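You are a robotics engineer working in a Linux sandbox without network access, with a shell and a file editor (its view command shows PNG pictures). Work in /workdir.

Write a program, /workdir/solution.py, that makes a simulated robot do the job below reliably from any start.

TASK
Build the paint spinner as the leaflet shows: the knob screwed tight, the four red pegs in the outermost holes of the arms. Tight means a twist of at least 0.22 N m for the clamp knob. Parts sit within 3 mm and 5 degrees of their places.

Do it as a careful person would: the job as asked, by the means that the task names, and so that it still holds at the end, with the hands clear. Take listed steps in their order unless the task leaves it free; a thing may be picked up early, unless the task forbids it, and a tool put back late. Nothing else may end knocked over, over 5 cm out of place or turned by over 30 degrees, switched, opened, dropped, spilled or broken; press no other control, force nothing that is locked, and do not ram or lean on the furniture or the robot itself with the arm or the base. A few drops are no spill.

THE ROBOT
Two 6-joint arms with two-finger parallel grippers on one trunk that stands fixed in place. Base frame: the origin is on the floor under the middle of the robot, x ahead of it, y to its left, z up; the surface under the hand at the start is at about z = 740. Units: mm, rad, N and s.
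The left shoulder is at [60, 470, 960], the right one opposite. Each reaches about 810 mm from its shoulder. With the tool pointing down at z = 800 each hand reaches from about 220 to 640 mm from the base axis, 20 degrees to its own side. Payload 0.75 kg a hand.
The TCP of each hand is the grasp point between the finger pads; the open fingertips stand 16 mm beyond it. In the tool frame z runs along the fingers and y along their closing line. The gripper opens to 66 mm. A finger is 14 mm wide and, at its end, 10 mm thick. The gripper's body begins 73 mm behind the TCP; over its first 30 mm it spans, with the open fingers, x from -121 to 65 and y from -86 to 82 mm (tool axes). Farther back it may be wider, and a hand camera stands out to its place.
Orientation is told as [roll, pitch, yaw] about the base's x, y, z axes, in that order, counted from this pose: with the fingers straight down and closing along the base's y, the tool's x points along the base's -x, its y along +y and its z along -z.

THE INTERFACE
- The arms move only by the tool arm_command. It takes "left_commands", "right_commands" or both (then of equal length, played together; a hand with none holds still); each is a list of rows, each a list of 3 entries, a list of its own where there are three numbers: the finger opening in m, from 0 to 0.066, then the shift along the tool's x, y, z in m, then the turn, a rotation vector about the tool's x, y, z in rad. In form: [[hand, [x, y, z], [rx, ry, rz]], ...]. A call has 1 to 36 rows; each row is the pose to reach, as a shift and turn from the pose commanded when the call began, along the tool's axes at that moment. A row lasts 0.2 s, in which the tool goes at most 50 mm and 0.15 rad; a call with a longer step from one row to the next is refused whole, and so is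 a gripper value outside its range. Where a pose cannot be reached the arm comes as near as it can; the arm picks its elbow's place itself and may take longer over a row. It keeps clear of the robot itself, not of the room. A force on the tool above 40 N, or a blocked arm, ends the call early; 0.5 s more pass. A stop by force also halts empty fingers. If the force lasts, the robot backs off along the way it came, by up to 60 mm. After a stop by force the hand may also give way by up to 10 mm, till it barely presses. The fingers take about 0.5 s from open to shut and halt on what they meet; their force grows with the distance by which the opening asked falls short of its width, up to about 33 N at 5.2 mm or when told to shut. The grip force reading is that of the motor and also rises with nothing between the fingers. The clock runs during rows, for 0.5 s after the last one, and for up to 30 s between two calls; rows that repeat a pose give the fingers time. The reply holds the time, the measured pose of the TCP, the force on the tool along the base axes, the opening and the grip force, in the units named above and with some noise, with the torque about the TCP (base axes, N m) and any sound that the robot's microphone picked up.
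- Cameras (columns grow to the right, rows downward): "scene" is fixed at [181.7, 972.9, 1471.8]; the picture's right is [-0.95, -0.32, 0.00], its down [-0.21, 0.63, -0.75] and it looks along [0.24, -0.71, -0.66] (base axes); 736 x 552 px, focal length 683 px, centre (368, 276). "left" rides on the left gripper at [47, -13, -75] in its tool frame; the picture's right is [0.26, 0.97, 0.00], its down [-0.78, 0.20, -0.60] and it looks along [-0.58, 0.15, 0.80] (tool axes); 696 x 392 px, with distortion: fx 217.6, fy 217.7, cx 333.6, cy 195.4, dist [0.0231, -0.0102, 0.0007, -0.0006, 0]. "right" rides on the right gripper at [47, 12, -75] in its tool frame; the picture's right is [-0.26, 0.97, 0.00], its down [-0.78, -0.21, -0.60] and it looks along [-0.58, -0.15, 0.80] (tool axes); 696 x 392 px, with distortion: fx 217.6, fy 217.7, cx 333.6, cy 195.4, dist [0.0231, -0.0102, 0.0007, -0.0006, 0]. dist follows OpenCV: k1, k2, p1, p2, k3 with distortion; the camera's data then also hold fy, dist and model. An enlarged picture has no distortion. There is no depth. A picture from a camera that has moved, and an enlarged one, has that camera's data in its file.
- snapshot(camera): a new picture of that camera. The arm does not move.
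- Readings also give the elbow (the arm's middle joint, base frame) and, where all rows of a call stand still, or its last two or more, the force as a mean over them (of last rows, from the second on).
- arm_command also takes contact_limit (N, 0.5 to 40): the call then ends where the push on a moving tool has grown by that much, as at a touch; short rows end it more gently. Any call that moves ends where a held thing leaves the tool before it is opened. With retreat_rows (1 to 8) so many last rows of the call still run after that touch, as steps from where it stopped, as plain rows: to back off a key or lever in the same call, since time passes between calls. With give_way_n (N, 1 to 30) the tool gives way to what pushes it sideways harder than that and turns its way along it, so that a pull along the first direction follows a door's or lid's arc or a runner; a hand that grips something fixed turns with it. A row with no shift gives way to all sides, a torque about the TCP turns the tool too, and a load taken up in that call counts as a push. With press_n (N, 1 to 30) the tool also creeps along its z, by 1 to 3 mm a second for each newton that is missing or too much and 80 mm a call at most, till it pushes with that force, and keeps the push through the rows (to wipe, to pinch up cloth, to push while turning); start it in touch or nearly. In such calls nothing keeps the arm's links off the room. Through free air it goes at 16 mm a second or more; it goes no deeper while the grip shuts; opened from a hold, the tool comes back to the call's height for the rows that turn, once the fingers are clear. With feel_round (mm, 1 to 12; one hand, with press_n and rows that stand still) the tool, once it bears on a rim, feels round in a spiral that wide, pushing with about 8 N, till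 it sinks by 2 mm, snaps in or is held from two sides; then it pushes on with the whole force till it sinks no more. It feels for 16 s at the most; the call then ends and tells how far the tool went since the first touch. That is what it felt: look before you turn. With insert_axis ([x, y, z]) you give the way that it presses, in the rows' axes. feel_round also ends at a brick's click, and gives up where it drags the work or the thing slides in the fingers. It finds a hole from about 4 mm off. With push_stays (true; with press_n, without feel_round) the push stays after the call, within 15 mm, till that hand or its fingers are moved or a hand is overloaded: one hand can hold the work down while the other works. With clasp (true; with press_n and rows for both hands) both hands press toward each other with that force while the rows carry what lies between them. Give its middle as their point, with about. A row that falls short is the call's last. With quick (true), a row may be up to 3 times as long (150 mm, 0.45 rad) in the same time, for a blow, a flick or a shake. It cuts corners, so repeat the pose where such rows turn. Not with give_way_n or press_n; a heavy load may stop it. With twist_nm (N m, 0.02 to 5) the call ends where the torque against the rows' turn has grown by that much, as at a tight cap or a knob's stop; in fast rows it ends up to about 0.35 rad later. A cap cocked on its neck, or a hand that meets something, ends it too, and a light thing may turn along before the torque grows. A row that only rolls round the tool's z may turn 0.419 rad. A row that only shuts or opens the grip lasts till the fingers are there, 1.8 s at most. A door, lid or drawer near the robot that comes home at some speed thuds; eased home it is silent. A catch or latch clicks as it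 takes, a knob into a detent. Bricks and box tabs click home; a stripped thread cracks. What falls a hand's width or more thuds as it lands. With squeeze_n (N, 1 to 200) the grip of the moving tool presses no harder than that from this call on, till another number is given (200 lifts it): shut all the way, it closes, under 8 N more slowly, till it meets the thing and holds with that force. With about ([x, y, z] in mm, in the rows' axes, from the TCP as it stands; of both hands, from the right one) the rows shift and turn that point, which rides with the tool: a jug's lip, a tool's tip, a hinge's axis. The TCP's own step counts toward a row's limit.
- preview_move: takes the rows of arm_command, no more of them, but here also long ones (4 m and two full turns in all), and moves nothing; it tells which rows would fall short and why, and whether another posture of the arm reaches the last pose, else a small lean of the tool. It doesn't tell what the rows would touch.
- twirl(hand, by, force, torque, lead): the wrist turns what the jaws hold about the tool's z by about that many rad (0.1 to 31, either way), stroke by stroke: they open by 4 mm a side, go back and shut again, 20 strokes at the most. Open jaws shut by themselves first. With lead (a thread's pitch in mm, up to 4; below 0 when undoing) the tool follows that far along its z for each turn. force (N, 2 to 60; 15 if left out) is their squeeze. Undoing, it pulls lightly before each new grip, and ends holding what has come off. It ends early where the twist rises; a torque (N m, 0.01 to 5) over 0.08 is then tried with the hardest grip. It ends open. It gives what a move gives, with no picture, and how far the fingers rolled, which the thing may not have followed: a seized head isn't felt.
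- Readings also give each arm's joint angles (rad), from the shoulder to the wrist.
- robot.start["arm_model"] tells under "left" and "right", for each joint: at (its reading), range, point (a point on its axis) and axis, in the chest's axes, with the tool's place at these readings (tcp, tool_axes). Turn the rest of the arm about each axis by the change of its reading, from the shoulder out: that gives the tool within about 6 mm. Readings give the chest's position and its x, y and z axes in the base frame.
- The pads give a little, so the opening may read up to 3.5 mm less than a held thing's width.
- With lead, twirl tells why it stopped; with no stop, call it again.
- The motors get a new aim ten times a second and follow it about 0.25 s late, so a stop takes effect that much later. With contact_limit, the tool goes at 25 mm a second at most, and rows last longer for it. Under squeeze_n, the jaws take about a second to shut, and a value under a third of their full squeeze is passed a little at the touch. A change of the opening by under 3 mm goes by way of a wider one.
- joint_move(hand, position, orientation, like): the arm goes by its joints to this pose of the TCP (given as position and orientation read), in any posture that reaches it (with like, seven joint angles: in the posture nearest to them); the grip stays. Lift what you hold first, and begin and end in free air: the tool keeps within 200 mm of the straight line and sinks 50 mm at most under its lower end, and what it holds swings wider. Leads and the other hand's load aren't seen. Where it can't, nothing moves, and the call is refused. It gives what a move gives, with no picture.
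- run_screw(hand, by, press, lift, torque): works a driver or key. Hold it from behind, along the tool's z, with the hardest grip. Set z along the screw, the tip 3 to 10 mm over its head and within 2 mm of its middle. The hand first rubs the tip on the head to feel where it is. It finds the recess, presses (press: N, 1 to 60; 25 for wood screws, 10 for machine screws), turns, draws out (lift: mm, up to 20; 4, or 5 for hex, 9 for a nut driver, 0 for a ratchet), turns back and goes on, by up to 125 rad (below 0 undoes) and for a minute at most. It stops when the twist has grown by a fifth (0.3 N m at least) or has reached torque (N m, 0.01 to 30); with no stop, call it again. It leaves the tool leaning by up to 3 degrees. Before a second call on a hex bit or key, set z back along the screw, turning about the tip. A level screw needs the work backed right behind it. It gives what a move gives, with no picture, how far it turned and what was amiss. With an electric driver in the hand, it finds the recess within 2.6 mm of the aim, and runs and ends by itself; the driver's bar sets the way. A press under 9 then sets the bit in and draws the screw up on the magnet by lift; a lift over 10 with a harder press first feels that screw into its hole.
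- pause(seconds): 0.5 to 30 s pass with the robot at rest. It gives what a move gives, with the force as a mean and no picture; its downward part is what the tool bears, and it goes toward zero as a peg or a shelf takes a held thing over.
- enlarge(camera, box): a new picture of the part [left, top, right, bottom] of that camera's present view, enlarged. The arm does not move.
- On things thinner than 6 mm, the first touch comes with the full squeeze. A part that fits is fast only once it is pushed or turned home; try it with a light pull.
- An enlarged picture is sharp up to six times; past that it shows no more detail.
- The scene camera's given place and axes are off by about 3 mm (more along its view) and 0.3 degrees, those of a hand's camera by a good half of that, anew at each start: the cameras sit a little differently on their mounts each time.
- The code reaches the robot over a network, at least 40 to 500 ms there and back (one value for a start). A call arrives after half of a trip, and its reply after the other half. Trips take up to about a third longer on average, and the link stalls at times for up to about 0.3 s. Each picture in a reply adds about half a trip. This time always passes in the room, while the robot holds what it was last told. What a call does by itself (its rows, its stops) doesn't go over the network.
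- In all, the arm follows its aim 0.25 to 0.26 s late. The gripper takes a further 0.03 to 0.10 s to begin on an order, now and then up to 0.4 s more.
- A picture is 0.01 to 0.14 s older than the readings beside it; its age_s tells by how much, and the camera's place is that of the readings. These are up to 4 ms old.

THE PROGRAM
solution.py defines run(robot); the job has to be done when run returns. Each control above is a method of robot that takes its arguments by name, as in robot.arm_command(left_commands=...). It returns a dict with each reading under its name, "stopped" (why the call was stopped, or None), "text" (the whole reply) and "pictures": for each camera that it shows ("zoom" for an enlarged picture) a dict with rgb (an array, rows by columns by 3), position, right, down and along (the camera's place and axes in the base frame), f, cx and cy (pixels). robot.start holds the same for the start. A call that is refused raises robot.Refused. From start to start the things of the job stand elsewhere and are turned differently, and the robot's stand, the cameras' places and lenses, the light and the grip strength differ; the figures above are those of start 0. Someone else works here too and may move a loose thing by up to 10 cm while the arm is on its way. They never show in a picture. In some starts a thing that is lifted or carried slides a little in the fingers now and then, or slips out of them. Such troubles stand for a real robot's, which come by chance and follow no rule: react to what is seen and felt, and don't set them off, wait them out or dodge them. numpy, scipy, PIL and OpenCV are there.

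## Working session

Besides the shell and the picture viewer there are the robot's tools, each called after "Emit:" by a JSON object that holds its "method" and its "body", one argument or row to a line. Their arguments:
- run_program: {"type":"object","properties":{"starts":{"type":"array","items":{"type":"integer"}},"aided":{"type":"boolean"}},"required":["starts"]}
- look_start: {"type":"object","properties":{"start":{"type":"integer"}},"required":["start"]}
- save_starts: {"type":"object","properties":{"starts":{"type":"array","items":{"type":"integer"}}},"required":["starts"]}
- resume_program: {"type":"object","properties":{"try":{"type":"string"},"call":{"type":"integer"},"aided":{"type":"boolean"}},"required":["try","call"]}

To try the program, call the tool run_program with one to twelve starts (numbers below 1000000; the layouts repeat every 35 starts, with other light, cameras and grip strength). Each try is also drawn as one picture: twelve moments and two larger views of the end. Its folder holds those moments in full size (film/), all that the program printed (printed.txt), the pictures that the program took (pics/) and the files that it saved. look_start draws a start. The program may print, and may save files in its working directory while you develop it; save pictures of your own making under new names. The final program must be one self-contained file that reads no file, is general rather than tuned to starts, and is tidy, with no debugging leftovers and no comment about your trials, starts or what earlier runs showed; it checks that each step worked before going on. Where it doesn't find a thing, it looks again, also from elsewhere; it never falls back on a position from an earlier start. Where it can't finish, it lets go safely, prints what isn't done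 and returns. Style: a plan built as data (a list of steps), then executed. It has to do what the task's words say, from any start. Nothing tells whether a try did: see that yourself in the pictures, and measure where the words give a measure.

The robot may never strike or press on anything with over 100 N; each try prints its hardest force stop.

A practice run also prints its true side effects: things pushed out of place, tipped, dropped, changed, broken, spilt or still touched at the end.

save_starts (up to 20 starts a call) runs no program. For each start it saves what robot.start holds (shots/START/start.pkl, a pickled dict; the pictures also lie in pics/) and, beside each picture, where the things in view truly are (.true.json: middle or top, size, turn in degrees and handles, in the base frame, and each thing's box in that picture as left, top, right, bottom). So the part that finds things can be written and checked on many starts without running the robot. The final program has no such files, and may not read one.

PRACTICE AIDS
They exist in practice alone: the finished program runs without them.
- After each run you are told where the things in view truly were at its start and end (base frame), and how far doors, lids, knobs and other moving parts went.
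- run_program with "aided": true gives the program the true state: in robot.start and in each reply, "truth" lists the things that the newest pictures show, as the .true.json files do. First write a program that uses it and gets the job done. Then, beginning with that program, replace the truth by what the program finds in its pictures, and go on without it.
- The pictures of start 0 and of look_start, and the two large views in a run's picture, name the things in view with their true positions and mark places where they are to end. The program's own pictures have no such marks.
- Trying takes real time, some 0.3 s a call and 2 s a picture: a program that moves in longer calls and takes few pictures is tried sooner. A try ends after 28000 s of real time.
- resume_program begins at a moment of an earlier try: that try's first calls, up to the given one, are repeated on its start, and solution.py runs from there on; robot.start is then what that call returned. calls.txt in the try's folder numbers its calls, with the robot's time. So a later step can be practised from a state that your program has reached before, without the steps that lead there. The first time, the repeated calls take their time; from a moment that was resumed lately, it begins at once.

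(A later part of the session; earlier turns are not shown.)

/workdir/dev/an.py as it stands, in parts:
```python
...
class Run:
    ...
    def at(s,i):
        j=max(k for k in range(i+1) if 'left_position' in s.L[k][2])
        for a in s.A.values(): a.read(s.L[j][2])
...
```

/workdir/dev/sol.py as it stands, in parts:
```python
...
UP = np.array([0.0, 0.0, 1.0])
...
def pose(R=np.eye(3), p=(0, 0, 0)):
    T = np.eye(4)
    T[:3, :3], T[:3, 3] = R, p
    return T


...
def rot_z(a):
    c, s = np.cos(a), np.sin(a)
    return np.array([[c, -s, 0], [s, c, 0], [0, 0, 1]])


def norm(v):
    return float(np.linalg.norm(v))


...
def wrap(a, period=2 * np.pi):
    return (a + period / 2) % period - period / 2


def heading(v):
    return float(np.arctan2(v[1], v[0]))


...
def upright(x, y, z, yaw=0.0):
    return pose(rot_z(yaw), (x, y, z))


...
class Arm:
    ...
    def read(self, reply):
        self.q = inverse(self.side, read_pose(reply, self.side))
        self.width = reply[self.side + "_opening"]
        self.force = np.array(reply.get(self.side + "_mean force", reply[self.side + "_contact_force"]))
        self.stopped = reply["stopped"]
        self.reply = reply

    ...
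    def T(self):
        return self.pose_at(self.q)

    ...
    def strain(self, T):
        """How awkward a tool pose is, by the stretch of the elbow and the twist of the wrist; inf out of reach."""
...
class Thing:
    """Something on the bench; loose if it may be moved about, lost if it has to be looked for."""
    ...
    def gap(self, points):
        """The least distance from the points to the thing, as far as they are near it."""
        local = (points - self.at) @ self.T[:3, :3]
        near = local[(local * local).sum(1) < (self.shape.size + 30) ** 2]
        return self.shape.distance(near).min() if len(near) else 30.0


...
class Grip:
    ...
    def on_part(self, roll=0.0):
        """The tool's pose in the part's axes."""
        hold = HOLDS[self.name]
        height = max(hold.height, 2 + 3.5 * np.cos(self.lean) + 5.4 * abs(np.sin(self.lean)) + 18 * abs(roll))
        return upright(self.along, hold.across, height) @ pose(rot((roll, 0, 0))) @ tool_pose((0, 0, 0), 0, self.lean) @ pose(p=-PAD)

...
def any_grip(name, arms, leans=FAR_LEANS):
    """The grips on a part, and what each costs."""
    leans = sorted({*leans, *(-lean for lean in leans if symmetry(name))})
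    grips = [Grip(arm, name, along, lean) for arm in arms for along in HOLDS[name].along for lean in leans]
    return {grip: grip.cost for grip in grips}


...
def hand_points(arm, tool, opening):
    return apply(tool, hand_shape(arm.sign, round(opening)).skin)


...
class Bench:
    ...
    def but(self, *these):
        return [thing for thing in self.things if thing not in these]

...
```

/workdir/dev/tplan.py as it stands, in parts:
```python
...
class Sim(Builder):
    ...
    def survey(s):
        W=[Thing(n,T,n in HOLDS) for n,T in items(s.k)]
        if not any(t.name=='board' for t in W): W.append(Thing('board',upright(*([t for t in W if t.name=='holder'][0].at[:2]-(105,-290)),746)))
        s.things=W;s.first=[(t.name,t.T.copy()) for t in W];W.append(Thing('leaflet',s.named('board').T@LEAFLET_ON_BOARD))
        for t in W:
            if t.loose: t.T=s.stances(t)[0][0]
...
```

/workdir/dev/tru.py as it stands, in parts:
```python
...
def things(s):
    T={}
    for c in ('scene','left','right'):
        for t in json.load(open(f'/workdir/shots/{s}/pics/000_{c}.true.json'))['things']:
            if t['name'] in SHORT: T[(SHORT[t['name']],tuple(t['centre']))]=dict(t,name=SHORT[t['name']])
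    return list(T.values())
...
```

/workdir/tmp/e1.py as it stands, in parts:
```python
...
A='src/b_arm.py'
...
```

```bash
cd /workdir/dev && cat > pegd.py <<'EOF'
from an import *
for arg in sys.argv[1:]:
    name,a,b=arg.split(':');r=Run(name);print('==',name)
    for i in range(int(a),int(b)+1):
        n,k,R=r.L[i];t=R.get('truth') or [];r.at(i);arm=r.A['left']
        hub=[x for x in t if 'hub' in x['name']];bl=[x for x in t if 'blue' in x['name']];og=[x for x in t if 'orange' in x['name']]
        s=''
        if bl:
            c=np.array(bl[0]['centre'])
            P=[(np.degrees(heading(np.array(x['centre'])-c))-bl[0]['yaw'])%360 for x in t]
            s=' '.join('(a%.0f r%.1f z%.1f t%d y%d)'%(p,norm((np.array(x['centre'])-c)[:2]),x['centre'][2],x['tilt'],x['yaw']) for p,x in sorted(zip(P,t),key=lambda e:(e[0]+45)%360) if x['name']=='carrier peg' and norm((np.array(x['centre'])-c)[:2])<130)
            s='B%s t%d '%(c,bl[0]['tilt'])+s
        print(i,n[:3],'%.1f'%R.get('time_s',0),arm.T[:3,3],'w%.1f'%arm.width,s,'SOUND' if 'heard' in R.get('text','') or 'sound' in R.get('text','') else '')
EOF
python pegd.py 030_start40:880:890 030_start0:786:797 030_start44:927:949 | cut -c1-250; python - <<'EOF'
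from an import *
r=Run('030_start40');print(r.L[885][2]['truth'][3]);print(r.L[886][2]['text'])
EOF
```

```text
== 030_start40
880 arm 1403.8 [432.1 198.9 862.6] w15.4 B[511. 145. 822.] t0 (a360 r91.6 z837.0 t0 y153) (a89 r92.2 z837.0 t0 y42) (a180 r91.6 z837.0 t0 y148) (a269 r92.2 z848.0 t2 y112) 
881 enl 0.0 [432.1 198.9 862.6] w15.4 B[511. 145. 822.] t0 (a360 r91.6 z837.0 t0 y153) (a89 r92.2 z837.0 t0 y42) (a180 r91.6 z837.0 t0 y148) (a269 r92.2 z848.0 t2 y112) 
882 arm 1405.7 [432.9 198.2 860.6] w15.4 B[511. 145. 822.] t0 (a360 r91.6 z837.0 t0 y153) (a89 r92.2 z837.0 t0 y42) (a180 r91.6 z837.0 t0 y148) (a270 r90.8 z846.0 t2 y112) 
883 enl 0.0 [432.9 198.2 860.6] w15.4 B[511. 145. 822.] t0 (a360 r91.6 z837.0 t0 y153) (a89 r92.2 z837.0 t0 y42) (a180 r91.6 z837.0 t0 y148) (a270 r90.8 z847.0 t2 y112) 
884 arm 1407.5 [432.1 199.  857.3] w15.4 B[511. 145. 822.] t0 (a359 r92.2 z837.0 t0 y156) (a89 r91.4 z837.0 t0 y41) (a179 r92.0 z839.0 t6 y155) (a269 r92.2 z843.0 t2 y112) 
885 enl 0.0 [432.1 199.  857.3] w15.4 B[511. 145. 822.] t0 (a360 r91.6 z837.0 t1 y170) (a89 r92.2 z837.0 t0 y43) (a179 r91.4 z837.0 t5 y155) (a269 r92.2 z843.0 t2 y112) 
886 arm 1409.3 [431.6 199.5 854.5] w15.4 B[511. 145. 822.] t0 (a360 r91.6 z837.0 t0 y-115) (a63 r43.8 z780.0 t90 y-98) (a180 r91.6 z837.0 t0 y-138) (a269 r92.2 z841.0 t1 y112) 
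887 enl 0.0 [431.6 199.5 854.5] w15.4 B[511. 145. 822.] t0 (a360 r91.6 z837.0 t0 y-115) (a72 r35.8 z780.0 t90 y85) (a180 r91.6 z837.0 t0 y-138) (a269 r92.2 z840.0 t1 y112) 
888 arm 1411.2 [431.6 199.5 851.7] w15.4 B[511. 145. 822.] t0 (a360 r91.6 z837.0 t0 y-115) (a66 r41.7 z780.0 t90 y-95) (a180 r92.4 z837.0 t0 y-138) (a269 r92.2 z838.0 t1 y112) 
889 enl 0.0 [431.6 199.5 851.7] w15.4 B[511. 145. 822.] t0 (a360 r91.6 z837.0 t0 y-115) (a66 r41.7 z780.0 t90 y-95) (a180 r92.4 z837.0 t0 y-138) (a269 r92.2 z838.0 t1 y112) 
890 arm 1413.0 [431.9 199.5 850. ] w15.4 B[511. 146. 822.] t1 (a360 r93.0 z837.0 t1 y-115) (a66 r42.5 z780.0 t90 y-95) (a180 r91.6 z837.0 t1 y-138) (a270 r91.6 z836.0 t1 y112) 
== 030_start0
786 enl 0.0 [413.4 175.1 862.7] w15.6 B[331. 211. 822.] t0 (a360 r93.1 z837.0 t0 y-31) (a179 r91.3 z837.0 t0 y-159) (a270 r90.0 z850.0 t0 y-34) 
787 arm 1202.7 [413.7 174.6 859.8] w15.6 B[331. 211. 822.] t0 (a360 r93.1 z837.0 t0 y-31) (a179 r91.3 z837.0 t0 y-159) (a269 r90.4 z847.0 t0 y-35) 
788 enl 0.0 [413.7 174.6 859.8] w15.6 B[331. 211. 822.] t0 (a360 r93.1 z837.0 t0 y-31) (a179 r91.3 z837.0 t0 y-159) (a269 r90.4 z847.0 t0 y-35) 
789 arm 1204.4 [414.4 174.2 858.8] w15.6 B[331. 211. 822.] t0 (a360 r92.2 z837.0 t0 y-31) (a179 r91.3 z837.0 t0 y-159) (a269 r91.3 z846.0 t0 y-35) 
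790 enl 0.0 [414.4 174.2 858.8] w15.6 B[331. 211. 822.] t0 (a360 r92.2 z837.0 t0 y-31) (a179 r91.3 z837.0 t0 y-159) (a269 r91.3 z846.0 t0 y-35) 
791 arm 1206.1 [414.9 174.  857.2] w15.6 B[331. 211. 822.] t1 (a359 r92.6 z837.0 t1 y-31) (a180 r92.2 z837.0 t1 y-159) (a269 r91.3 z844.0 t0 y-35) 
792 enl 0.0 [414.9 174.  857.2] w15.6 B[331. 211. 822.] t1 (a359 r92.6 z837.0 t1 y-31) (a180 r92.2 z837.0 t1 y-159) (a269 r91.3 z844.0 t0 y-35) 
793 arm 1209.2 [414.6 174.  863.5] w15.6 B[330. 212. 822.] t0 (a332 r91.2 z780.0 t90 y-8) (a180 r92.2 z837.0 t0 y-174) (a269 r92.6 z851.0 t0 y-34) 
794 arm 1210.2 [414.7 174.8 863.5] w14.7 B[330. 212. 822.] t0 (a332 r91.2 z780.0 t90 y-8) (a180 r92.2 z837.0 t0 y-174) (a269 r92.6 z851.0 t0 y-34) 
795 arm 1211.4 [414.  175.4 868. ] w14.7 B[330. 212. 822.] t0 (a332 r91.2 z780.0 t90 y-8) (a180 r92.2 z837.0 t0 y-174) (a269 r91.3 z855.0 t0 y-34) 
796 arm 1214.5 [436.6 203.4 907.1] w14.7 B[330. 212. 822.] t0 (a332 r91.2 z780.0 t90 y-8) (a180 r92.2 z837.0 t0 y-174) (a289 r106.5 z894.0 t0 y-34) 
797 enl 0.0 [436.6 203.4 907.1] w14.7 B[330. 212. 822.] t0 (a332 r91.2 z780.0 t90 y-8) (a180 r92.2 z837.0 t0 y-174) (a289 r106.5 z894.0 t0 y-34) 
== 030_start44
927 arm 1400.5 [ 261.   519.5 1026.8] w65.5 B[381. 229. 822.] t0 (a340 r103.0 z892.0 t1 y-164) (a1 r91.1 z837.0 t0 y99) (a90 r92.3 z837.0 t0 y-89) (a180 r92.2 z837.0 t0 y115) 
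928 enl 0.0 [ 261.   519.5 1026.8] w65.5 B[381. 229. 822.] t0 (a340 r103.0 z892.0 t1 y-164) (a1 r91.1 z837.0 t0 y99) (a90 r92.3 z837.0 t0 y-89) (a180 r92.2 z837.0 t0 y115) 
929 enl 0.0 [ 261.   519.5 1026.8] w65.5 B[381. 229. 822.] t0 (a340 r103.0 z892.0 t1 y-164) (a1 r91.1 z837.0 t0 y99) (a90 r92.3 z837.0 t0 y-89) (a180 r92.2 z837.0 t0 y115) 
930 arm 1403.7 [ 261.   519.5 1026.7] w65.5 B[382. 229. 822.] t0 (a353 r92.3 z872.0 t1 y-164) (a0 r91.1 z837.0 t0 y105) (a89 r92.1 z838.0 t1 y-78) (a179 r92.0 z838.0 t5 y126) 
931 arm 1405.7 [ 261.   519.5 1026.7] w65.5 B[382. 229. 822.] t0 (a349 r91.2 z860.0 t0 y-164) (a360 r91.7 z837.0 t1 y128) (a89 r92.5 z838.0 t5 y-120) (a180 r92.7 z837.0 t1 y108) 
932 arm 1406.8 [ 261.   519.5 1026.7] w65.5 B[382. 228. 823.] t4 (a349 r92.1 z854.0 t0 y-165) (a360 r91.8 z832.0 t1 y129) (a88 r92.4 z837.0 t4 y-118) (a177 r90.4 z849.0 t14 y109) 
933 enl 0.0 [ 261.   519.5 1026.7] w65.5 B[382. 227. 823.] t4 (a349 r91.1 z854.0 t0 y-165) (a360 r90.8 z832.0 t1 y129) (a88 r92.5 z837.0 t4 y-118) (a177 r91.4 z850.0 t14 y109) 
934 arm 1409.0 [ 261.   519.5 1026.6] w65.5 B[382. 228. 823.] t4 (a350 r92.1 z854.0 t0 y-165) (a1 r91.8 z832.0 t1 y129) (a89 r92.4 z837.0 t4 y-118) (a178 r90.4 z849.0 t14 y109) 
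935 arm 1410.4 [ 261.   519.5 1026.6] w65.5 B[382. 227. 823.] t5 (a349 r91.1 z853.0 t2 y-164) (a0 r91.9 z831.0 t1 y130) (a88 r92.5 z837.0 t5 y-117) (a178 r90.4 z850.0 t13 y109) 
936 arm 1411.5 [ 261.   519.5 1026.6] w65.5 B[382. 227. 823.] t6 (a349 r91.1 z852.0 t2 y-165) (a1 r92.1 z830.0 t1 y130) (a88 r92.5 z837.0 t6 y-117) (a178 r89.5 z852.0 t13 y109) 
937 arm 1412.8 [ 261.   519.5 1026.6] w65.5 B[382. 227. 823.] t5 (a349 r90.1 z853.0 t2 y-164) (a0 r90.9 z830.0 t1 y129) (a88 r92.5 z837.0 t5 y-117) (a180 r89.8 z847.0 t5 y110) 
938 enl 0.0 [ 261.   519.5 1026.6] w65.5 B[382. 227. 823.] t5 (a349 r90.1 z853.0 t2 y-164) (a0 r90.9 z830.0 t1 y129) (a88 r92.5 z837.0 t5 y-117) (a180 r89.8 z847.0 t5 y110) 
939 arm 1414.6 [ 261.   519.5 1026.6] w65.5 B[382. 228. 823.] t3 (a348 r90.3 z856.0 t2 y-164) (a360 r90.8 z834.0 t3 y130) (a88 r91.5 z838.0 t3 y-117) (a180 r90.9 z843.0 t3 y110) 
940 arm 1415.7 [ 261.   519.5 1026.6] w65.5 B[382. 228. 823.] t3 (a349 r90.2 z856.0 t2 y-164) (a1 r90.8 z834.0 t3 y130) (a89 r91.5 z837.0 t3 y-118) (a181 r90.8 z842.0 t3 y109) 
941 arm 1416.7 [ 261.   519.5 1026.6] w65.5 B[382. 229. 822.] t1 (a348 r90.4 z858.0 t2 y-164) (a360 r90.7 z836.0 t3 y129) (a89 r91.5 z837.0 t1 y-118) (a181 r91.8 z839.0 t1 y109) 
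942 arm 1419.8 [ 261.   519.5 1026.6] w65.5 B[382. 230. 822.] t0 (a325 r103.8 z888.0 t3 y-164) (a360 r91.7 z837.0 t0 y129) (a89 r91.5 z837.0 t0 y-118) (a181 r91.8 z837.0 t0 y109) 
943 enl 0.0 [ 261.   519.5 1026.6] w65.5 B[382. 230. 822.] t0 (a325 r103.8 z888.0 t3 y-164) (a360 r91.7 z837.0 t0 y129) (a89 r91.5 z837.0 t0 y-118) (a181 r91.8 z837.0 t0 y109) 
944 enl 0.0 [ 261.   519.5 1026.6] w65.5 B[382. 230. 822.] t0 (a325 r103.8 z888.0 t3 y-164) (a360 r91.7 z837.0 t0 y129) (a89 r91.5 z837.0 t0 y-118) (a181 r91.8 z837.0 t0 y109) 
945 arm 1423.6 [ 261.1  519.5 1026.5] w65.5 B[382. 230. 822.] t0 (a358 r96.3 z875.0 t3 y-164) (a1 r91.9 z838.0 t6 y130) (a89 r91.5 z837.0 t0 y-118) (a181 r91.8 z837.0 t0 y109) 
946 arm 1425.5 [ 261.1  519.5 1026.5] w65.5 B[382. 229. 822.] t0 (a332 r94.6 z843.0 t3 y-165) (a356 r94.2 z843.0 t26 y131) (a90 r91.3 z837.0 t0 y-88) (a181 r92.4 z837.0 t0 y137) 
947 arm 1427.4 [ 261.1  519.5 1026.5] w65.5 B[382. 229. 822.] t0 (a332 r91.7 z856.0 t3 y-164) (a356 r94.2 z843.0 t26 y131) (a90 r91.3 z837.0 t0 y-88) (a181 r92.4 z837.0 t0 y137) 
948 enl 0.0 [ 261.1  519.5 1026.5] w65.5 B[382. 229. 822.] t0 (a332 r91.7 z856.0 t3 y-164) (a356 r94.2 z843.0 t26 y131) (a90 r91.3 z837.0 t0 y-88) (a181 r92.4 z837.0 t0 y137) 
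949 arm 1430.1 [ 261.1  519.5 1026.5] w65.5 B[382. 229. 822.] t0 (a332 r92.7 z855.0 t3 y-164) (a356 r94.2 z843.0 t26 y131) (a90 r91.3 z837.0 t0 y-88) (a181 r92.4 z837.0 t0 y137) 
{'name': 'spinner hub', 'centre': [511.0, 145.0, 812.0], 'size': [48.0, 48.0, 53.0], 'yaw': 143.0, 'tilt': 0, 'foot_top_z': [786.0, 839.0]}
time_s: 1409.3
left_position: [437.3, 192.3, 854.2]
left_orientation: [0.01, -0.014, -0.618]
left_contact_force: [2.1, -0.8, 2.4]
left_moment: [0.07, 0.12, -0.05]
left_opening: 15.4
left_grasp_force: 4.2
left_joint angles: [0.639, 0.515, 0.0, 1.534, -0.012, 1.08, 0.028]
left_elbow: [220.4, 350.5, 1193.3]
right_position: [261.1, -516.5, 1026.1]
right_orientation: [0.037, -0.021, 0.002]
right_contact_force: [-0.5, 0.2, 0.6]
right_moment: [0.0, -0.03, 0.01]
right_opening: 33.7
right_grasp_force: 0.1
right_joint angles: [-0.267, -0.511, 0.0, 2.166, 0.04, 1.477, -0.272]
right_elbow: [-33.0, -443.0, 1250.8]
left joints allow a turn about the tool's z of: [2.967, -2.967]
chest position: [0.1, 0.2, 960.2]
chest axes: [[1.0, 0.0, 0.0], [0.0, 1.0, 0.0], [0.0, 0.0, 1.0]]
```

```bash
cd /workdir/dev && cat > rattle.py <<'EOF'
from an import *
for d in sorted(glob.glob('/workdir/runs/'+sys.argv[1])):
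    name=os.path.basename(d);r=Run(name);tr=open(r.dir+'/trace.txt').read().splitlines()
    a=min([int(l.split()[0]) for l in tr if 'fit_part peg' in l] or [10**6]);last={};print('==',name)
    E=[int(l.split()[0]) for l in tr if ' ease_in ' in l];C=[int(l.split()[0]) for l in tr if 'check_seated' in l or 'line_up' in l or 'free_hand' in l]
    for e in E:
        end=min([c for c in C if c>e] or [len(r.L)-1]);out=[];last={}
        for i in range(e,end+1):
            n,k,R=r.L[i];t=R.get('truth') or [];bl=[x for x in t if 'blue' in x['name']]
            if not bl or n!='arm_command': continue
            c=np.array(bl[0]['centre']);now={}
            for x in t:
                v=np.array(x['centre'])-c
                if x['name']=='carrier peg' and norm(v[:2])<130 and v[2]>0: now[int(((np.degrees(heading(v))-bl[0]['yaw']+45)%360)//90)]=(x['yaw'],norm(v[:2]),x['centre'][2],x['tilt'])
            if not last: h=max(now,key=lambda q:now[q][2]);others=len(now)-1
            spin=max([abs(wrap(now[q][0]-last[q][0],360)) if q in now else 999 for q in last if q!=h] or [0])
            if h in now and now[h][2]<849: out.append('%.0f/%.0f%s%s'%(now[h][2]-837,now[h][1],'t%d'%bl[0]['tilt'] if bl[0]['tilt'] else '','*%d'%spin if spin>4 else ''))
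            elif spin>4: out.append('*%d'%spin)
            last=now
        print(e,others,' '.join(out))
EOF
python rattle.py '030_*'
```

```text
== 030_start0
660 0 11/93 11/92 10/92 7/92 4/92 2/92 1/92 0/92 0/92
705 1 9/92 5/92 3/92 1/92 1/92 0/92 0/92
761 2 11/90 9/91t1 8/90t2
781 2 10/90 9/91 7/91t1 *999
801 1 10/91 8/90t2
821 1 8/92 5/92 3/92 4/93 0/92 0/92
899 2 11/94 11/93 8/92t1 6/92 3/92 1/92 1/92 0/92 0/92
== 030_start11
788 0 8/90t2 9/93 7/92 4/92 0/92 1/92 0/92 0/92
833 1 9/91 9/89t1
850 1 10/92 8/91 3/91 2/91 1/91 0/91 11/91
877 1 11/90 9/90t1
893 1 10/99t1
964 1 11/92 8/92 5/92 3/92 1/92 1/92 0/92 0/92
1044 2 10/92 7/92 5/92 1/92 0/92 0/92 0/92
== 030_start12
576 0 9/92 7/92 4/92 1/92 1/92 0/92 0/92
618 1 11/94 11/93 10/94 8/92t1 9/92
638 1 10/92 8/91t2 *10
654 1 10/93 8/92 7/92t2 *20
672 1 11/96
737 1 11/95 11/94 11/94 9/90t1 9/92 4/92 1/92 1/92 0/92 0/92
788 2 10/91 7/92 5/92 2/92 2/92 0/92 0/92
964 3 9/92 6/92 2/92 0/92 0/92 0/92 0/92
== 030_start14
== 030_start17
657 0 11/90 10/90t1
674 0 10/92 7/92 4/92 2/92 1/92 1/92 0/91 0/91
717 1 11/92 9/92 6/91 4/91 1/91 1/91 0/91 0/91
767 2 11/91 8/92t1 5/91*999 2/91 2/92 0/91 0/91
931 2 8/91 6/92 2/91 2/91 0/91 0/91
== 030_start38
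542 0 11/93 9/92 6/92 3/92 0/92 0/92 0/92 0/92
584 1 11/91 11/91 10/91 8/92 5/92 3/91 0/92 0/92 0/92 0/92
660 2 11/91 9/92 5/93 2/92 2/92 0/92 0/92
731 3 11/91 8/92 5/92 2/92 0/93 0/93 0/93 0/93
== 030_start40
681 0 6/92 10/94 10/93 6/93t1 -2/92t2 -3/91t2 0/92 0/92
724 1 9/91 10/94 10/93 11/93 11/92 8/93 1/93t1 -1/93t1 2/92 0/92 0/92
803 2 10/92 4/91 2/91 0/91 0/92 0/92 0/92
877 3 11/92 9/91 6/92*7 4/92*999 1/92 -1/92t1 -3/92t3 -2/91t2 -1/92t1 -2/91t1 -2/91t2 -1/91t1 -1/91t2 -1/90t1 -1/90t2 0/91t1 0/91 0/93 0/93
== 030_start42
679 0 11/92 8/92 5/92 2/92 2/91 0/92 0/92
728 1 11/90 11/89 10/90t1 9/91 6/93 4/93 3/93 1/93 0/93 0/92 0/92
810 2 10/91 8/91 5/91 2/91 2/91 0/92 0/92
891 3 9/92 6/92 3/91 1/91 0/91 0/91 0/91
== 030_start43
625 0 11/91 7/93 4/93 2/92 0/92 -1/92 0/92 0/92
667 1 10/92 10/92 11/93 8/92 4/93 2/93 1/93 1/93 0/92 0/92
706 2 11/92 11/92 9/93t1 6/92 1/92 1/92 0/92 0/92
750 3 11/93 11/93 8/92 5/93 2/93 2/93 0/93 0/93
== 030_start44
791 0 10/93 7/92 3/92 1/92 1/92 0/92 0/92
834 1 10/92 7/92 4/92 1/92 1/92 0/92 0/92
874 2 11/92 8/91 7/91 4/92 1/92 1/92 0/92 0/92
933 2 
948 2 10/92 11/92 9/92 7/92 7/92
963 2 -4/112 8/112 11/112 9/113
978 2 10/112 8/109 -8/111 -5/109 -6/110 -6/110 -6/110 -6/110 -6/110 -6/110 -7/111 -7/111 -8/110t1 *47 *23
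```

```bash
cd /workdir && awk '$1>=760 && $1<=950' runs/030_start44/trace.txt | grep -v "step\|fit peg" | cut -c1-140 | head -90
```

```text
 765 1174      fit orange arm 0.96 d [ 1.9  0.4 -1.1] tilt 0.5 err[ 5.4 -0.9 -1.1] t0
 766 1179   check_seated knob[387. 229. 828.] knob(0, 0, 12)
 767 1179      fit orange arm 0.98 d [ 0.2  0.5 -1.3] tilt 0.6 err[ 5.6 -0.5 -1.3] t0
 767 1179       fit knob 0.81 d [-0.5 -0.4  1.4] tilt 0.4 err[5.  0.1 0.1] t0
 767 1179     sits True [-0.4  0.5  1.4] tilt 0.6
 767 1179    seen_on True colour 0.76
 767 1179  free_hand
 767 1179  empty_holes
 767 1179   free_hand
 767 1179  fit_part peg(-92, 0, 1)
 767 1179   sits False [-165.5   44.8  -72.9] tilt 0.3
 767 1179   take peg[325. -24. 744.] l0/0.00(0.0)@[325. -24.]
 784 1203   seat peg(-92, 0, 1) l0/0.00(0.0)@[381. 138.]
 784 1203    line_up peg(-92, 0, 1)
 786 1209       fit orange arm 0.92 d [-1.9 -1.5 -2.4] tilt 3.2 err[ 4.1 -2.  -2.5] t0
 791 1215       fit orange arm 0.99 d [ 1.   0.3 -1.2] tilt 0.2 err[ 4.8 -1.6 -1.2] t0
 791 1215    ease_in peg(-92, 0, 1)
 796 1221       fit orange arm 1.00 d [ 0.   0.2 -0. ] tilt 0.9 err[ 4.7 -1.4 -1.3] t0
 798 1223       fit orange arm 1.00 d [0.1 0.  0. ] tilt 0.8 err[ 4.8 -1.3 -1.2] t0
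 800 1225       fit orange arm 1.00 d [ 0.2  0.1 -0.1] tilt 0.4 err[ 5.1 -1.2 -1.3] t0
 802 1227       fit orange arm 1.00 d [ 0.1  0.1 -0. ] tilt 0.5 err[ 4.9 -1.3 -1.3] t0
 804 1228       fit orange arm 1.00 d [ 0.1  0.2 -0.1] tilt 0.5 err[ 5.  -1.1 -1.4] t0
 806 1230       fit orange arm 1.00 d [ 0.  0. -0.] tilt 0.5 err[ 4.9 -1.3 -1.3] t0
 809 1236    check_seated peg[382. 138. 817.] peg(-92, 0, 1)
 810 1236       fit orange arm 1.00 d [ 0.2  0.2 -1.1] tilt 0.3 err[ 4.9 -1.5 -1.1] t0
 810 1236      sits True [ 0.3 -0.1  1.3] tilt 0.5
 810 1236     seen_on True colour 0.76
 810 1236  fit_part peg(92, 0, 1)
 810 1236   sits False [-176.7  145.   -72.6] tilt 0.5
 810 1236   take peg[312. 379. 744.] l0/0.15(0.2)@[312. 379.]
 827 1258   seat peg(92, 0, 1) l0/0.15(0.1)@[479. 222.]
 827 1258    line_up peg(92, 0, 1)
 829 1265       fit blue arm 1.00 d [-0.   0.4  0.2] tilt 0.2 err[ 4.9 -1.   0.2] t0
 834 1271       fit blue arm 1.00 d [-0.   0.2 -0.3] tilt 0.6 err[ 4.8 -0.9 -0.3] t0
 834 1271    ease_in peg(92, 0, 1)
 838 1275       fit blue arm 1.00 d [ 0.1 -0.   0.1] tilt 1.9 err[ 4.9 -1.1 -0.2] t0
 840 1277       fit blue arm 1.00 d [0.1 0.2 0.1] tilt 2.1 err[ 5.  -0.9 -0.1] t0
 842 1279       fit blue arm 1.00 d [0.  0.2 0.1] tilt 2.0 err[ 4.9 -0.9 -0.1] t0
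 844 1280       fit blue arm 1.00 d [0.  0.3 0.1] tilt 1.9 err[ 4.9 -0.7 -0.1] t0
 846 1282       fit blue arm 1.00 d [-0.1  0.3  0.1] tilt 1.8 err[ 4.8 -0.8 -0.2] t0
 849 1288    check_seated peg[478. 222. 818.] peg(92, 0, 1)
 850 1288       fit blue arm 1.00 d [-0.9 -0.3  0. ] tilt 0.8 err[ 5.  -1.2  0. ] t0
 850 1288      sits True [-0.5 -0.1 -0.2] tilt 1.2
 850 1288     seen_on True colour 0.96
 850 1288  fit_part peg(92, 0, 1)
 850 1288   sits False [-457.7   31.2  -72.6] tilt 0.6
 850 1288   take peg[ 330. -134.  744.] l0/0.45(1.1)@[ 330. -134.]
 867 1309   seat peg(92, 0, 1) l0/0.45(1.1)@[392. 321.]
 867 1309    line_up peg(92, 0, 1)
 870 1320       fit orange arm 1.00 d [-0.8  0.8 -0.6] tilt 0.3 err[ 4.1 -0.3 -0.6] t0
 874 1325       fit orange arm 1.00 d [-0.2  0.2 -0.5] tilt 0.2 err[ 3.9 -0.1 -0.5] t0
 874 1325    ease_in peg(92, 0, 1)
 877 1328       fit orange arm 1.00 d [-0.1  0.1  0. ] tilt 0.5 err[ 3.7  0.  -0.5] t0
 879 1330       fit orange arm 1.00 d [ 0.  0. -0.] tilt 0.5 err[ 3.8  0.  -0.5] t0
 881 1332       fit orange arm 1.00 d [ 0.1 -0.1 -0. ] tilt 0.1 err[ 4.  -0.  -0.5] t0
 883 1334       fit orange arm 1.00 d [ 0.1 -0.1  0. ] tilt 0.3 err[ 4.1 -0.1 -0.5] t0
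 885 1335       fit orange arm 1.00 d [ 0.2 -0.  -0. ] tilt 0.7 err[ 4.3 -0.1 -0.5] t0
 887 1337       fit orange arm 1.00 d [ 0.3 -0.2 -0.1] tilt 0.9 err[ 4.3 -0.3 -0.6] t0
 889 1339       fit orange arm 1.00 d [ 0.4 -0.2 -0.1] tilt 1.0 err[ 4.4  0.7 -0.6] t0
 891 1340       fit orange arm 1.00 d [ 0.3 -0.3 -0.1] tilt 1.1 err[ 4.4  0.6 -0.6] t0
 894 1346    check_seated peg[392. 321. 818.] peg(92, 0, 1)
 895 1346       fit orange arm 0.81 d [-1.7  7.3 -0.7] tilt 0.5 err[ 2.3  7.2 -0.7] t0
 895 1346     seen_on False colour 0.60
 895 1346     TROUBLE the peg is not in its place
 895 1346  free_hand
 895 1346  find peg[392. 321. 818.]
 895 1346   lookout
 899 1354  empty_holes
 899 1354   lookout
 904 1359     fit orange arm 0.71 d [ 3.9  2.4 -1.1] tilt 0.0 err[ 6.1  9.5 -1.1] t0
 905 1359     fit blue arm 1.00 d [ -0.5 -11.5   0.7] tilt 1.0 err[ 5.5 -0.9  0.7] t0
 905 1359   seen_on False colour 0.03
 906 1359     fit blue arm 1.00 d [-0.4  0.1  0.1] tilt 0.7 err[ 5.2 -0.8  0.1] t0
 906 1359    sits True [-0.7  0.3 -0.3] tilt 0.8
 906 1359   seen_on True colour 0.93
 907 1359     fit orange arm 0.84 d [ 0.5  0.7 -1.6] tilt 0.1 err[ 5.7 -1.2 -1.6] t0
 907 1359    sits True [ 0.2 -0.1  0.6] tilt 0.8
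 907 1359   seen_on True colour 0.71
 907 1359   free_hand
 907 1359  fit_part peg(-92, 0, 1)
 907 1359   sits False [-203.4 -237.9  -72.2] tilt 0.4
 907 1359   take peg[606. -81. 745.] r0/0.58(2.3)@[606. -81.]
 925 1392   seat peg(-92, 0, 1) r0/0.58(2.2)@[381. 137.]
 925 1392    line_up peg(-92, 0, 1)
 928 1400       fit orange arm 0.78 d [-1.   0.  -0.1] tilt 0.4 err[ 4.7 -1.2 -0.1] t0
 933 1407       fit orange arm 0.59 d [ 0.9 -0.8 -0.9] tilt 0.9 err[ 4.6  0.1 -1.9] t4
 933 1407       fit orange arm 0.29 d [ 6.5  6.3 -0.4] tilt 0.5 err[10.2  7.1 -1.4] t4
 933 1407    ease_in peg(-92, 0, 1)
 938 1413       fit orange arm 0.24 d [2.8 0.5 0.5] tilt 4.2 err[ 7.9  1.6 -1.4] t5
 941 1417    line_up peg(-92, 0, 1)
```

```bash
cd /workdir && for r in 0 40 11 17 12; do echo "== $r"; awk '/fit_part peg/{f=1} f' runs/030_start$r/trace.txt | awk '/ find /{g=1} g' | grep -v "step\|fit blue\|fit orange\|sits\|free_hand" | awk '!/ fit / || $5>0.5' | cut -c1-130 | head -34; done
```

```text
== 0
 722 1108  find peg[296. 128. 818.]
 722 1108   lookout
 726 1115     fit peg 0.55 d [-6.5 -1.7 -0.1] tilt 0.1 err[ 93.2  18.5 -71.1] t0
 726 1115     fit peg 0.57 d [-4.5 -3.9  2.5] tilt 6.5 err[  8.8  66.7 -43.6] t0
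 726 1115   lookout
 730 1124     fit peg 0.81 d [-2.   2.8 -4.1] tilt 3.9 err[ 0.5  2.2 -3.3] t0
 730 1124     fit peg 0.54 d [-3.2  3.9  2. ] tilt 17.4 err[2.7 0.  5.9] t0
 730 1124     fit peg 0.57 d [-6.2 -7.3 -3.3] tilt 19.5 err[-0.4 -0.9  0.3] t0
 730 1124     fit peg 0.55 d [2.8 4.1 0.2] tilt 16.9 err[1.5 0.2 4.2] t0
 730 1124  empty_holes
 730 1124   lookout
 736 1132   seen_on False colour 0.04
 737 1132      fit peg 0.82 d [-0.1 -0.2  0.4] tilt 0.5 err[ 1.5  0.5 -1.2] t0
 737 1132   seen_on True colour 0.66
 738 1132      fit peg 0.82 d [0.3 0.3 1. ] tilt 0.7 err[ 1.2  0.8 -0.5] t0
 738 1132   seen_on True colour 0.82
 738 1132  fit_part peg(-92, 0, 1)
 738 1132   take peg[610.  88. 745.] l0/0.45(0.8)@[610.  88.]
 742 1144      fit peg 0.72 d [ 3.3 -1.  -3.1] tilt 1.1 err[ 3.4  0.5 -3.7] t0
 742 1144      fit peg 0.76 d [ 2.  -4.5 -2. ] tilt 0.4 err[ 3.2 -2.5 -2.7] t0
 744 1146      fit peg 0.91 d [ 1.8 -0.5 -0.6] tilt 0.3 err[ 2.2  0.9 -0.6] t0
 746 1148      fit peg 0.90 d [ 0.1 -0.2 -0.7] tilt 0.2 err[ 2.4  0.6 -0.7] t0
 755 1160   seat peg(-92, 0, 1) l0/0.45(0.8)@[417. 176.]
 755 1160    line_up peg(-92, 0, 1)
 758 1166       fit peg 0.84 d [-0.4  1.1  2.4] tilt 0.6 err[ 1.1  1.  -0.2] t1
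 761 1171       fit peg 0.84 d [ 0.2 -0.1 -0.3] tilt 0.9 err[ 1.8  0.7 -0.3] t1
 761 1171    ease_in peg(-92, 0, 1)
 766 1177       fit peg 0.85 d [-0.1 -0.1  0. ] tilt 0.2 err[ 2.   0.6 -0.8] t0
 775 1187    line_up peg(-92, 0, 1)
 778 1190       fit peg 0.85 d [-0.2  0.2  0.4] tilt 0.3 err[ 1.1  0.9 -0.3] t0
 781 1196       fit peg 0.83 d [ 0.3 -0.1 -0.4] tilt 0.9 err[1.7 1.2 0.2] t1
 781 1196    ease_in peg(-92, 0, 1)
 786 1201       fit peg 0.86 d [-0.1  0.4  0.2] tilt 0.4 err[ 1.1  0.7 -0.3] t0
 795 1211    line_up peg(-92, 0, 1)
== 40
 936 1469   find peg[579.  92. 817.]
 936 1469    lookout
 940 1479      fit peg 0.83 d [ 0.1 -3.6 -0.5] tilt 89.4 err[-5.6  2.4 -1.3] t90
 940 1479  fit_part peg(92, 0, 1)
 940 1479   TROUBLE the peg is out of reach
 940 1479  empty_holes
 940 1479   lookout
 946 1485      fit peg 0.82 d [-0.3  0.  -0.4] tilt 0.7 err[-6.5  1.7  1.5] t0
 946 1485   seen_on True colour 0.66
 947 1485   seen_on False colour 0.02
 948 1485      fit peg 0.86 d [ 0.1 -0.2  0.2] tilt 0.6 err[-5.6  2.1  1. ] t0
 948 1485   seen_on True colour 0.71
 948 1485   lookout
 954 1496   seen_on False colour 0.01
 955 1496      fit peg 0.81 d [-0.2  0.   0.5] tilt 0.1 err[-7.2  2.6 -0.2] t0
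 955 1496   seen_on True colour 0.91
 955 1496  fit_part peg(92, 0, 1)
 955 1496   TROUBLE the peg is out of reach
 955 1496  empty_holes
 955 1496   lookout
 961 1506      fit peg 0.84 d [-0.2 -0.  -0.2] tilt 0.7 err[-6.4  1.4  1.6] t0
 961 1506   seen_on True colour 0.66
 962 1506   seen_on False colour 0.02
 963 1506      fit peg 0.86 d [ 0.2 -0.2  0.4] tilt 0.5 err[-5.7  2.2  1. ] t0
 963 1506   seen_on True colour 0.72
 963 1506   lookout
 969 1515   seen_on False colour 0.01
 970 1515      fit peg 0.83 d [-0.2  0.   0.6] tilt 0.1 err[-7.1  2.5 -0.2] t0
 970 1515   seen_on True colour 0.91
 970 1515  fit_part peg(92, 0, 1)
 970 1515   TROUBLE the peg is out of reach
 970 1515  empty_holes
 970 1515   lookout
 976 1525      fit peg 0.86 d [-0.2  0.  -0.1] tilt 0.7 err[-6.5  1.5  1.4] t0
== 11
 927 1390  find peg[395.  23. 744.]
 927 1390   lookout
 933 1405     fit peg 1.00 d [-0.1 -0.2 -1.7] tilt 0.5 err[-2.  -3.1 -1.7] t0
 933 1405  empty_holes
 933 1405   lookout
 939 1411      fit peg 0.83 d [-0.2  0.1  0.5] tilt 0.5 err[-2.8 -4.   1.1] t0
 939 1411   seen_on True colour 0.92
 939 1411  fit_part peg(92, 0, 1)
 939 1411   take peg[393.  18. 744.] l0/-0.15(0.2)@[393.  18.]
 943 1421      fit peg 0.84 d [-0.3 -0.4 -2.7] tilt 0.2 err[-2.2 -3.5 -4.3] t0
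 945 1422      fit peg 0.92 d [ 0.1 -0.  -0.3] tilt 0.3 err[-1.8 -3.1 -0.3] t0
 947 1424      fit peg 0.92 d [-0.2  0.1 -0.3] tilt 0.3 err[-2.  -3.  -0.3] t0
 956 1436   seat peg(92, 0, 1) l0/-0.15(0.2)@[417. 113.]
 956 1436    line_up peg(92, 0, 1)
 960 1446       fit peg 0.87 d [-0.2 -0.8 -2.2] tilt 0.5 err[-3.2 -3.3  0.5] t0
 964 1452       fit peg 0.85 d [ 0.1 -0.  -0.1] tilt 0.5 err[-3.7 -3.6  0.8] t1
 964 1452    ease_in peg(92, 0, 1)
 967 1456       fit peg 0.85 d [-0.  -0.1 -0. ] tilt 0.5 err[-3.3 -3.2  0.2] t1
 980 1469    check_seated peg[419. 112. 819.] peg(92, 0, 1)
 981 1469        fit peg 0.96 d [0.7 0.1 0.5] tilt 0.8 err[-3.  -2.9 -0.1] t0
 981 1469     seen_on True colour 0.66
 981 1469  fit_part peg(-92, 0, 1)
 981 1469   take peg[ 683. -213.  739.] r0/0.45(0.5)@[ 683. -213.]
 987 1483      fit peg 0.67 d [ 0.8 -0.3 -0.7] tilt 0.4 err[-3.2 -4.9 -2.1] t0
 989 1484      fit peg 0.86 d [ 0.3 -0.6 -1.6] tilt 0.2 err[-3.4 -5.3 -1.6] t0
 991 1486      fit peg 0.85 d [-0.   0.4 -0.9] tilt 0.1 err[-3.5 -4.9 -0.9] t0
1005 1503   stand r0/0.45(0.0)@[394.  20.]
1010 1516      fit peg 0.79 d [-1.1 -1.1  0.4] tilt 2.4 err[-3.  -2.5  0.9] t0
1015 1522    lower off [1.  1.7 2.4] F [-3.4 -4.2  6.7] w 14.5
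1019 1526      fit peg 0.81 d [ 1.4  0.1 -0.5] tilt 0.4 err[-1.8 -2.1 -0.5] t0
1019 1526   take peg[396.  22. 745.] l0/0.15(0.3)@[396.  22.]
1025 1542      fit peg 0.80 d [-0.7  0.  -2.7] tilt 0.6 err[-2.8 -2.3 -3.2] t0
1027 1543      fit peg 0.91 d [-0.9 -0.3 -0.9] tilt 0.6 err[-3.  -2.7 -0.9] t0
1029 1545      fit peg 0.88 d [ 0.1  0.4 -1. ] tilt 0.6 err[-2.8 -2.3 -1. ] t0
== 17
 813 1275  find peg[ 446. -199.  822.]
 813 1275   lookout
 817 1281     fit peg 0.61 d [ 5.1 -5.  -2.9] tilt 86.4 err[ 4.  -1.9 -7.7] t90
 817 1281     fit peg 0.84 d [ 0.2 -1.3 -0.3] tilt 87.1 err[ 1.  -0.9  0.6] t90
 817 1281  empty_holes
 817 1281   lookout
 825 1294   seen_on False colour 0.03
 826 1294      fit peg 0.84 d [0.1 0.2 0.4] tilt 0.9 err[-1.   1.8 -0.2] t0
 826 1294   seen_on True colour 0.78
 826 1294   lookout
 832 1303   seen_on False colour 0.02
 833 1303   seen_on False colour 0.03
 834 1303      fit peg 0.75 d [-0.1 -0.3  0.4] tilt 0.6 err[-0.2  1.  -0.4] t0
 834 1303   seen_on True colour 0.84
 834 1303   lookout
 840 1316   seen_on False colour 0.00
 841 1316   seen_on False colour 0.03
 841 1316   find peg[416. 244. 817.]
 841 1316    lookout
 845 1326      fit peg 0.81 d [-0.1  2.6  1.7] tilt 95.5 err[-0.7  0.8 -1.2] t90
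 845 1326  fit_part peg(-92, 0, 1)
 845 1326   take peg[ 459. -192.  754.] r0/1.57(6.0)@[ 459. -192.]
 851 1342      fit peg 0.83 d [ 0.1  1.4 -1.9] tilt 87.8 err[ 1.2  0.5 -1.5] t90
 853 1343      fit peg 0.92 d [-0.7  1.2  1.4] tilt 88.7 err[0.4 0.4 1.5] t90
 855 1345      fit peg 0.91 d [ 0.1  0.4 -0.3] tilt 88.3 err[0.5 0.9 1.4] t90
 864 1356   stand r0/1.57(0.0)@[ 413. -167.]
 868 1365      fit peg 0.92 d [ 0.8 -1.3 -0.2] tilt 91.8 err[-0.1  1.2  1.4] t93
 873 1370    lower off [-0.2  1.1  1.1] F [-5.5 -5.  10.3] w 14.4
 877 1375      fit peg 0.94 d [-0.1  0.8  0.1] tilt 89.5 err[-0.   1.2  1.6] t90
 877 1375   take peg[ 413. -165.  755.] l0/-0.76(1.4)@[ 413. -165.]
 883 1393      fit peg 0.71 d [ 2.1 -1.1 -1.3] tilt 88.6 err[2.1 0.2 0.6] t90
 885 1395      fit peg 0.90 d [ 1.8 -0.4 -0.2] tilt 90.0 err[1.8 0.9 1.2] t90
 887 1396      fit peg 0.91 d [ 0.1 -0.1  0.4] tilt 90.1 err[1.9 0.7 1.5] t90
 896 1408   stand l0/-0.76(0.3)@[337. -18.]
== 12
 702 1027  find peg[351.  32. 749.]
 702 1027   lookout
 706 1035     fit peg 1.00 d [-0.9 -0.2 -2. ] tilt 0.5 err[-4.9 -3.1 -2. ] t0
 706 1035  empty_holes
 706 1035   lookout
 712 1042   seen_on False colour 0.03
 713 1042   seen_on False colour 0.03
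 714 1042      fit peg 0.81 d [0.1 0.1 0.9] tilt 0.8 err[-1.5 -4.5 -0.2] t0
 714 1042   seen_on True colour 0.74
 714 1042  fit_part peg(92, 0, 1)
 714 1042   take peg[350.  32. 744.] l0/0.00(0.1)@[350.  32.]
 718 1053      fit peg 0.84 d [ 1.4 -1.2 -2.8] tilt 0.5 err[-3.8 -4.  -4.8] t0
 720 1055      fit peg 0.84 d [ 1.3 -1.1 -1.1] tilt 0.5 err[-3.9 -4.  -1.1] t0
 722 1056      fit peg 0.82 d [ 0.2  0.3 -1.5] tilt 0.6 err[-3.8 -3.7 -1.5] t0
 730 1066   seat peg(92, 0, 1) l0/0.00(0.1)@[338. 181.]
 730 1066    line_up peg(92, 0, 1)
 733 1072       fit peg 0.89 d [ 0.4  0.8 -0.9] tilt 0.1 err[-4.7 -4.1 -1.1] t0
 737 1078       fit peg 0.90 d [0.2 0.3 0.2] tilt 0.7 err[-3.9 -3.8 -0.7] t0
 737 1078    ease_in peg(92, 0, 1)
 742 1084       fit peg 0.88 d [-0.  -0.5 -0.4] tilt 1.2 err[-4.  -4.1 -0.6] t1
 744 1085       fit peg 0.83 d [0.1 0.1 0.1] tilt 1.2 err[-3.5 -4.6 -0.8] t1
 755 1097    check_seated peg[338. 182. 818.] peg(92, 0, 1)
 756 1097        fit peg 0.84 d [-0.2  0.2  1. ] tilt 0.4 err[-3.5 -4.1 -0.4] t0
 756 1097     seen_on True colour 0.76
 756 1097  fit_part peg(-92, 0, 1)
 756 1097   take peg[ 328. -157.  745.] l0/0.45(1.2)@[ 328. -157.]
 760 1104      fit peg 0.74 d [ 1.8 -2.9 -1.2] tilt 0.9 err[-5.3 -5.4 -2.7] t0
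 760 1104      fit peg 0.79 d [ 3.6 -2.4 -1.2] tilt 0.8 err[-2.7 -6.6 -2.3] t0
 762 1105      fit peg 0.89 d [ 1.4 -2.3 -1.5] tilt 0.1 err[-5.4 -5.  -1.5] t0
 764 1107      fit peg 0.90 d [-0.1 -0.  -1.1] tilt 0.1 err[-5.5 -5.  -1.1] t0
 764 1107      fit peg 0.88 d [-0.  -0.1  4.8] tilt 0.1 err[-5.5 -5.1 -1.2] t0
 780 1127   seat peg(-92, 0, 1) l0/0.45(0.8)@[465. 211.]
 780 1127    line_up peg(-92, 0, 1)
 784 1137       fit peg 0.87 d [-1.6  0.9 -1. ] tilt 0.1 err[-3.  -5.9 -0.4] t0
```

```bash
cd /workdir && cat > dev/tbowl.py <<'EOF'
import sys;sys.path.insert(0,'dev')
from tplan import *
np.set_printoptions(precision=1,suppress=True,linewidth=200)
def world(c,yaw,npegs=3):
    s=Sim(11);s.survey();s.things=[t for t in s.things if t.name in('board','leaflet','holder')];s.worker=s.arms[0]
    s.things+=[Thing('foot',upright(*c,746)),Thing('bowl',upright(*c,768)),Thing('hub',upright(*c,786,yaw)),Thing('blue arm',upright(*c,816,yaw)),Thing('orange arm',upright(*c,816,yaw+np.pi/2)),Thing('knob',upright(*c,828))]
    s.things+=[Thing('peg',upright(*(np.array(c)+92*rot_z(yaw+k*np.pi/2)[:2,0]),817)) for k in range(1,1+npegs)]
    return s
if __name__=='__main__':
    s=world((475,189),np.radians(55),3);peg=Thing('peg',upright(453,276,771),True);s.things.append(peg)
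    for g in any_grip('peg',s.arms[:1]):
        best=[]
        for yaw in np.arange(24)*np.pi/12:
            tool=peg.T@pose(rot_z(yaw))@g.on_part();P=hand_points(g.arm,tool,g.opening)
            for nm,Q in(('at',P),('up',np.vstack([P[::3]+25*UP,P[::3]+50*UP]))):
                gaps={t.name:t.gap(Q) for t in s.but(peg)};k=min(gaps,key=gaps.get)
                if nm=='at': e=[round(gaps[k],1),k,round(yaw,2),round(g.arm.strain(tool),1)]
                else: e+=[round(gaps[k],1),k]
            best.append(e)
        print(g.lean,max(best,key=lambda e:min(e[0],e[4])))
EOF
python dev/tbowl.py; awk '$1>=1095' runs/030_start11/trace.txt | awk '!/ fit / || $5>0.4'| cut -c1-130 | head -30
```

```text
-0.3 [np.float64(-0.1), 'bowl', np.float64(5.5), np.float64(0.0), np.float64(8.8), 'bowl']
-0.15 [np.float64(2.1), 'orange arm', np.float64(4.97), np.float64(0.0), np.float64(18.2), 'bowl']
0.0 [np.float64(-0.5), 'bowl', np.float64(4.71), np.float64(0.0), np.float64(10.9), 'bowl']
0.15 [np.float64(2.3), 'bowl', np.float64(1.83), np.float64(0.3), np.float64(15.4), 'bowl']
0.3 [np.float64(1.6), 'orange arm', np.float64(1.57), np.float64(0.3), np.float64(13.1), 'bowl']
0.45 [np.float64(0.3), 'orange arm', np.float64(1.31), np.float64(0.3), np.float64(10.7), 'bowl']
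0.58 [np.float64(-0.6), 'bowl', np.float64(2.62), inf, np.float64(8.2), 'knob']
0.68 [np.float64(-1.3), 'bowl', np.float64(4.45), np.float64(0.5), np.float64(-1.1), 'bowl']
0.76 [np.float64(-1.3), 'bowl', np.float64(4.19), np.float64(0.5), np.float64(-1.1), 'bowl']
0.86 [np.float64(-1.4), 'bowl', np.float64(4.19), np.float64(0.6), np.float64(-0.6), 'bowl']
0.96 [np.float64(-1.4), 'bowl', np.float64(4.45), np.float64(0.8), np.float64(-1.4), 'bowl']
1098 1650      fit peg 0.82 d [ 0.3 -0.8 -3.3] tilt 0.7 err[-2.9 -2.9 -3.2] t0
1100 1651      fit peg 0.89 d [ 0.2 -0.6 -1. ] tilt 0.5 err[-2.8 -2.6 -1. ] t0
1102 1653      fit peg 0.90 d [ 0.1 -0.1 -0.7] tilt 0.6 err[-2.8 -2.7 -0.7] t0
1111 1664   seat peg(92, 0, 1) l0/0.00(0.0)@[397. 239.]
1111 1664    line_up peg(92, 0, 1)
1111 1664     INJECT peg bowl 0
1115 1676     TROUBLE the peg has slipped
1115 1676  free_hand
1117 1679  find peg[453. 273. 849.]
1117 1679   lookout
1121 1684     fit peg 1.00 d [ 0.2 -0.8  0.6] tilt 0.1 err[ -3.   -1.3 -25.4] t0
1121 1684  empty_holes
1121 1684   lookout
1126 1693     fit orange arm 0.96 d [ 1.2 -0.6  0.4] tilt 0.4 err[-2.  -3.2  0.4] t0
1127 1693     fit blue arm 1.00 d [-0.2  0.1  0.8] tilt 0.3 err[-2.2 -3.1  0.8] t0
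1127 1693      fit peg 0.81 d [-0.1  0.3  0.5] tilt 0.5 err[-2.  -3.9  1.3] t0
1127 1693    sits True [ 0.2 -0.2  0.5] tilt 0.4
1127 1693   seen_on True colour 0.92
1128 1693     fit blue arm 1.00 d [ 0.3 -0.4  1.4] tilt 0.4 err[-1.9 -3.5  1.4] t0
1128 1693   seen_on False colour 0.03
1129 1693     fit orange arm 1.00 d [ 0.   0.5 -0. ] tilt 0.4 err[-1.9 -3.  -0. ] t0
1129 1693      fit peg 0.93 d [0.1 0.3 0.5] tilt 0.4 err[-0.8 -3.7  0.5] t0
1129 1693    sits True [-0.3 -0.1  0.5] tilt 0.5
1129 1693   seen_on True colour 0.88
1130 1693     fit orange arm 1.00 d [-0.1 -0.2 -0.2] tilt 0.4 err[-2.  -3.2 -0.2] t0
1130 1693      fit peg 0.82 d [ 0.3 -0.1  0.2] tilt 0.2 err[-1.8 -3.4 -0.1] t0
1130 1693    sits True [-0.1  0.3  0.1] tilt 0.2
1130 1693   seen_on True colour 0.69
1130 1693   free_hand
1130 1693  fit_part peg(92, 0, 1)
```

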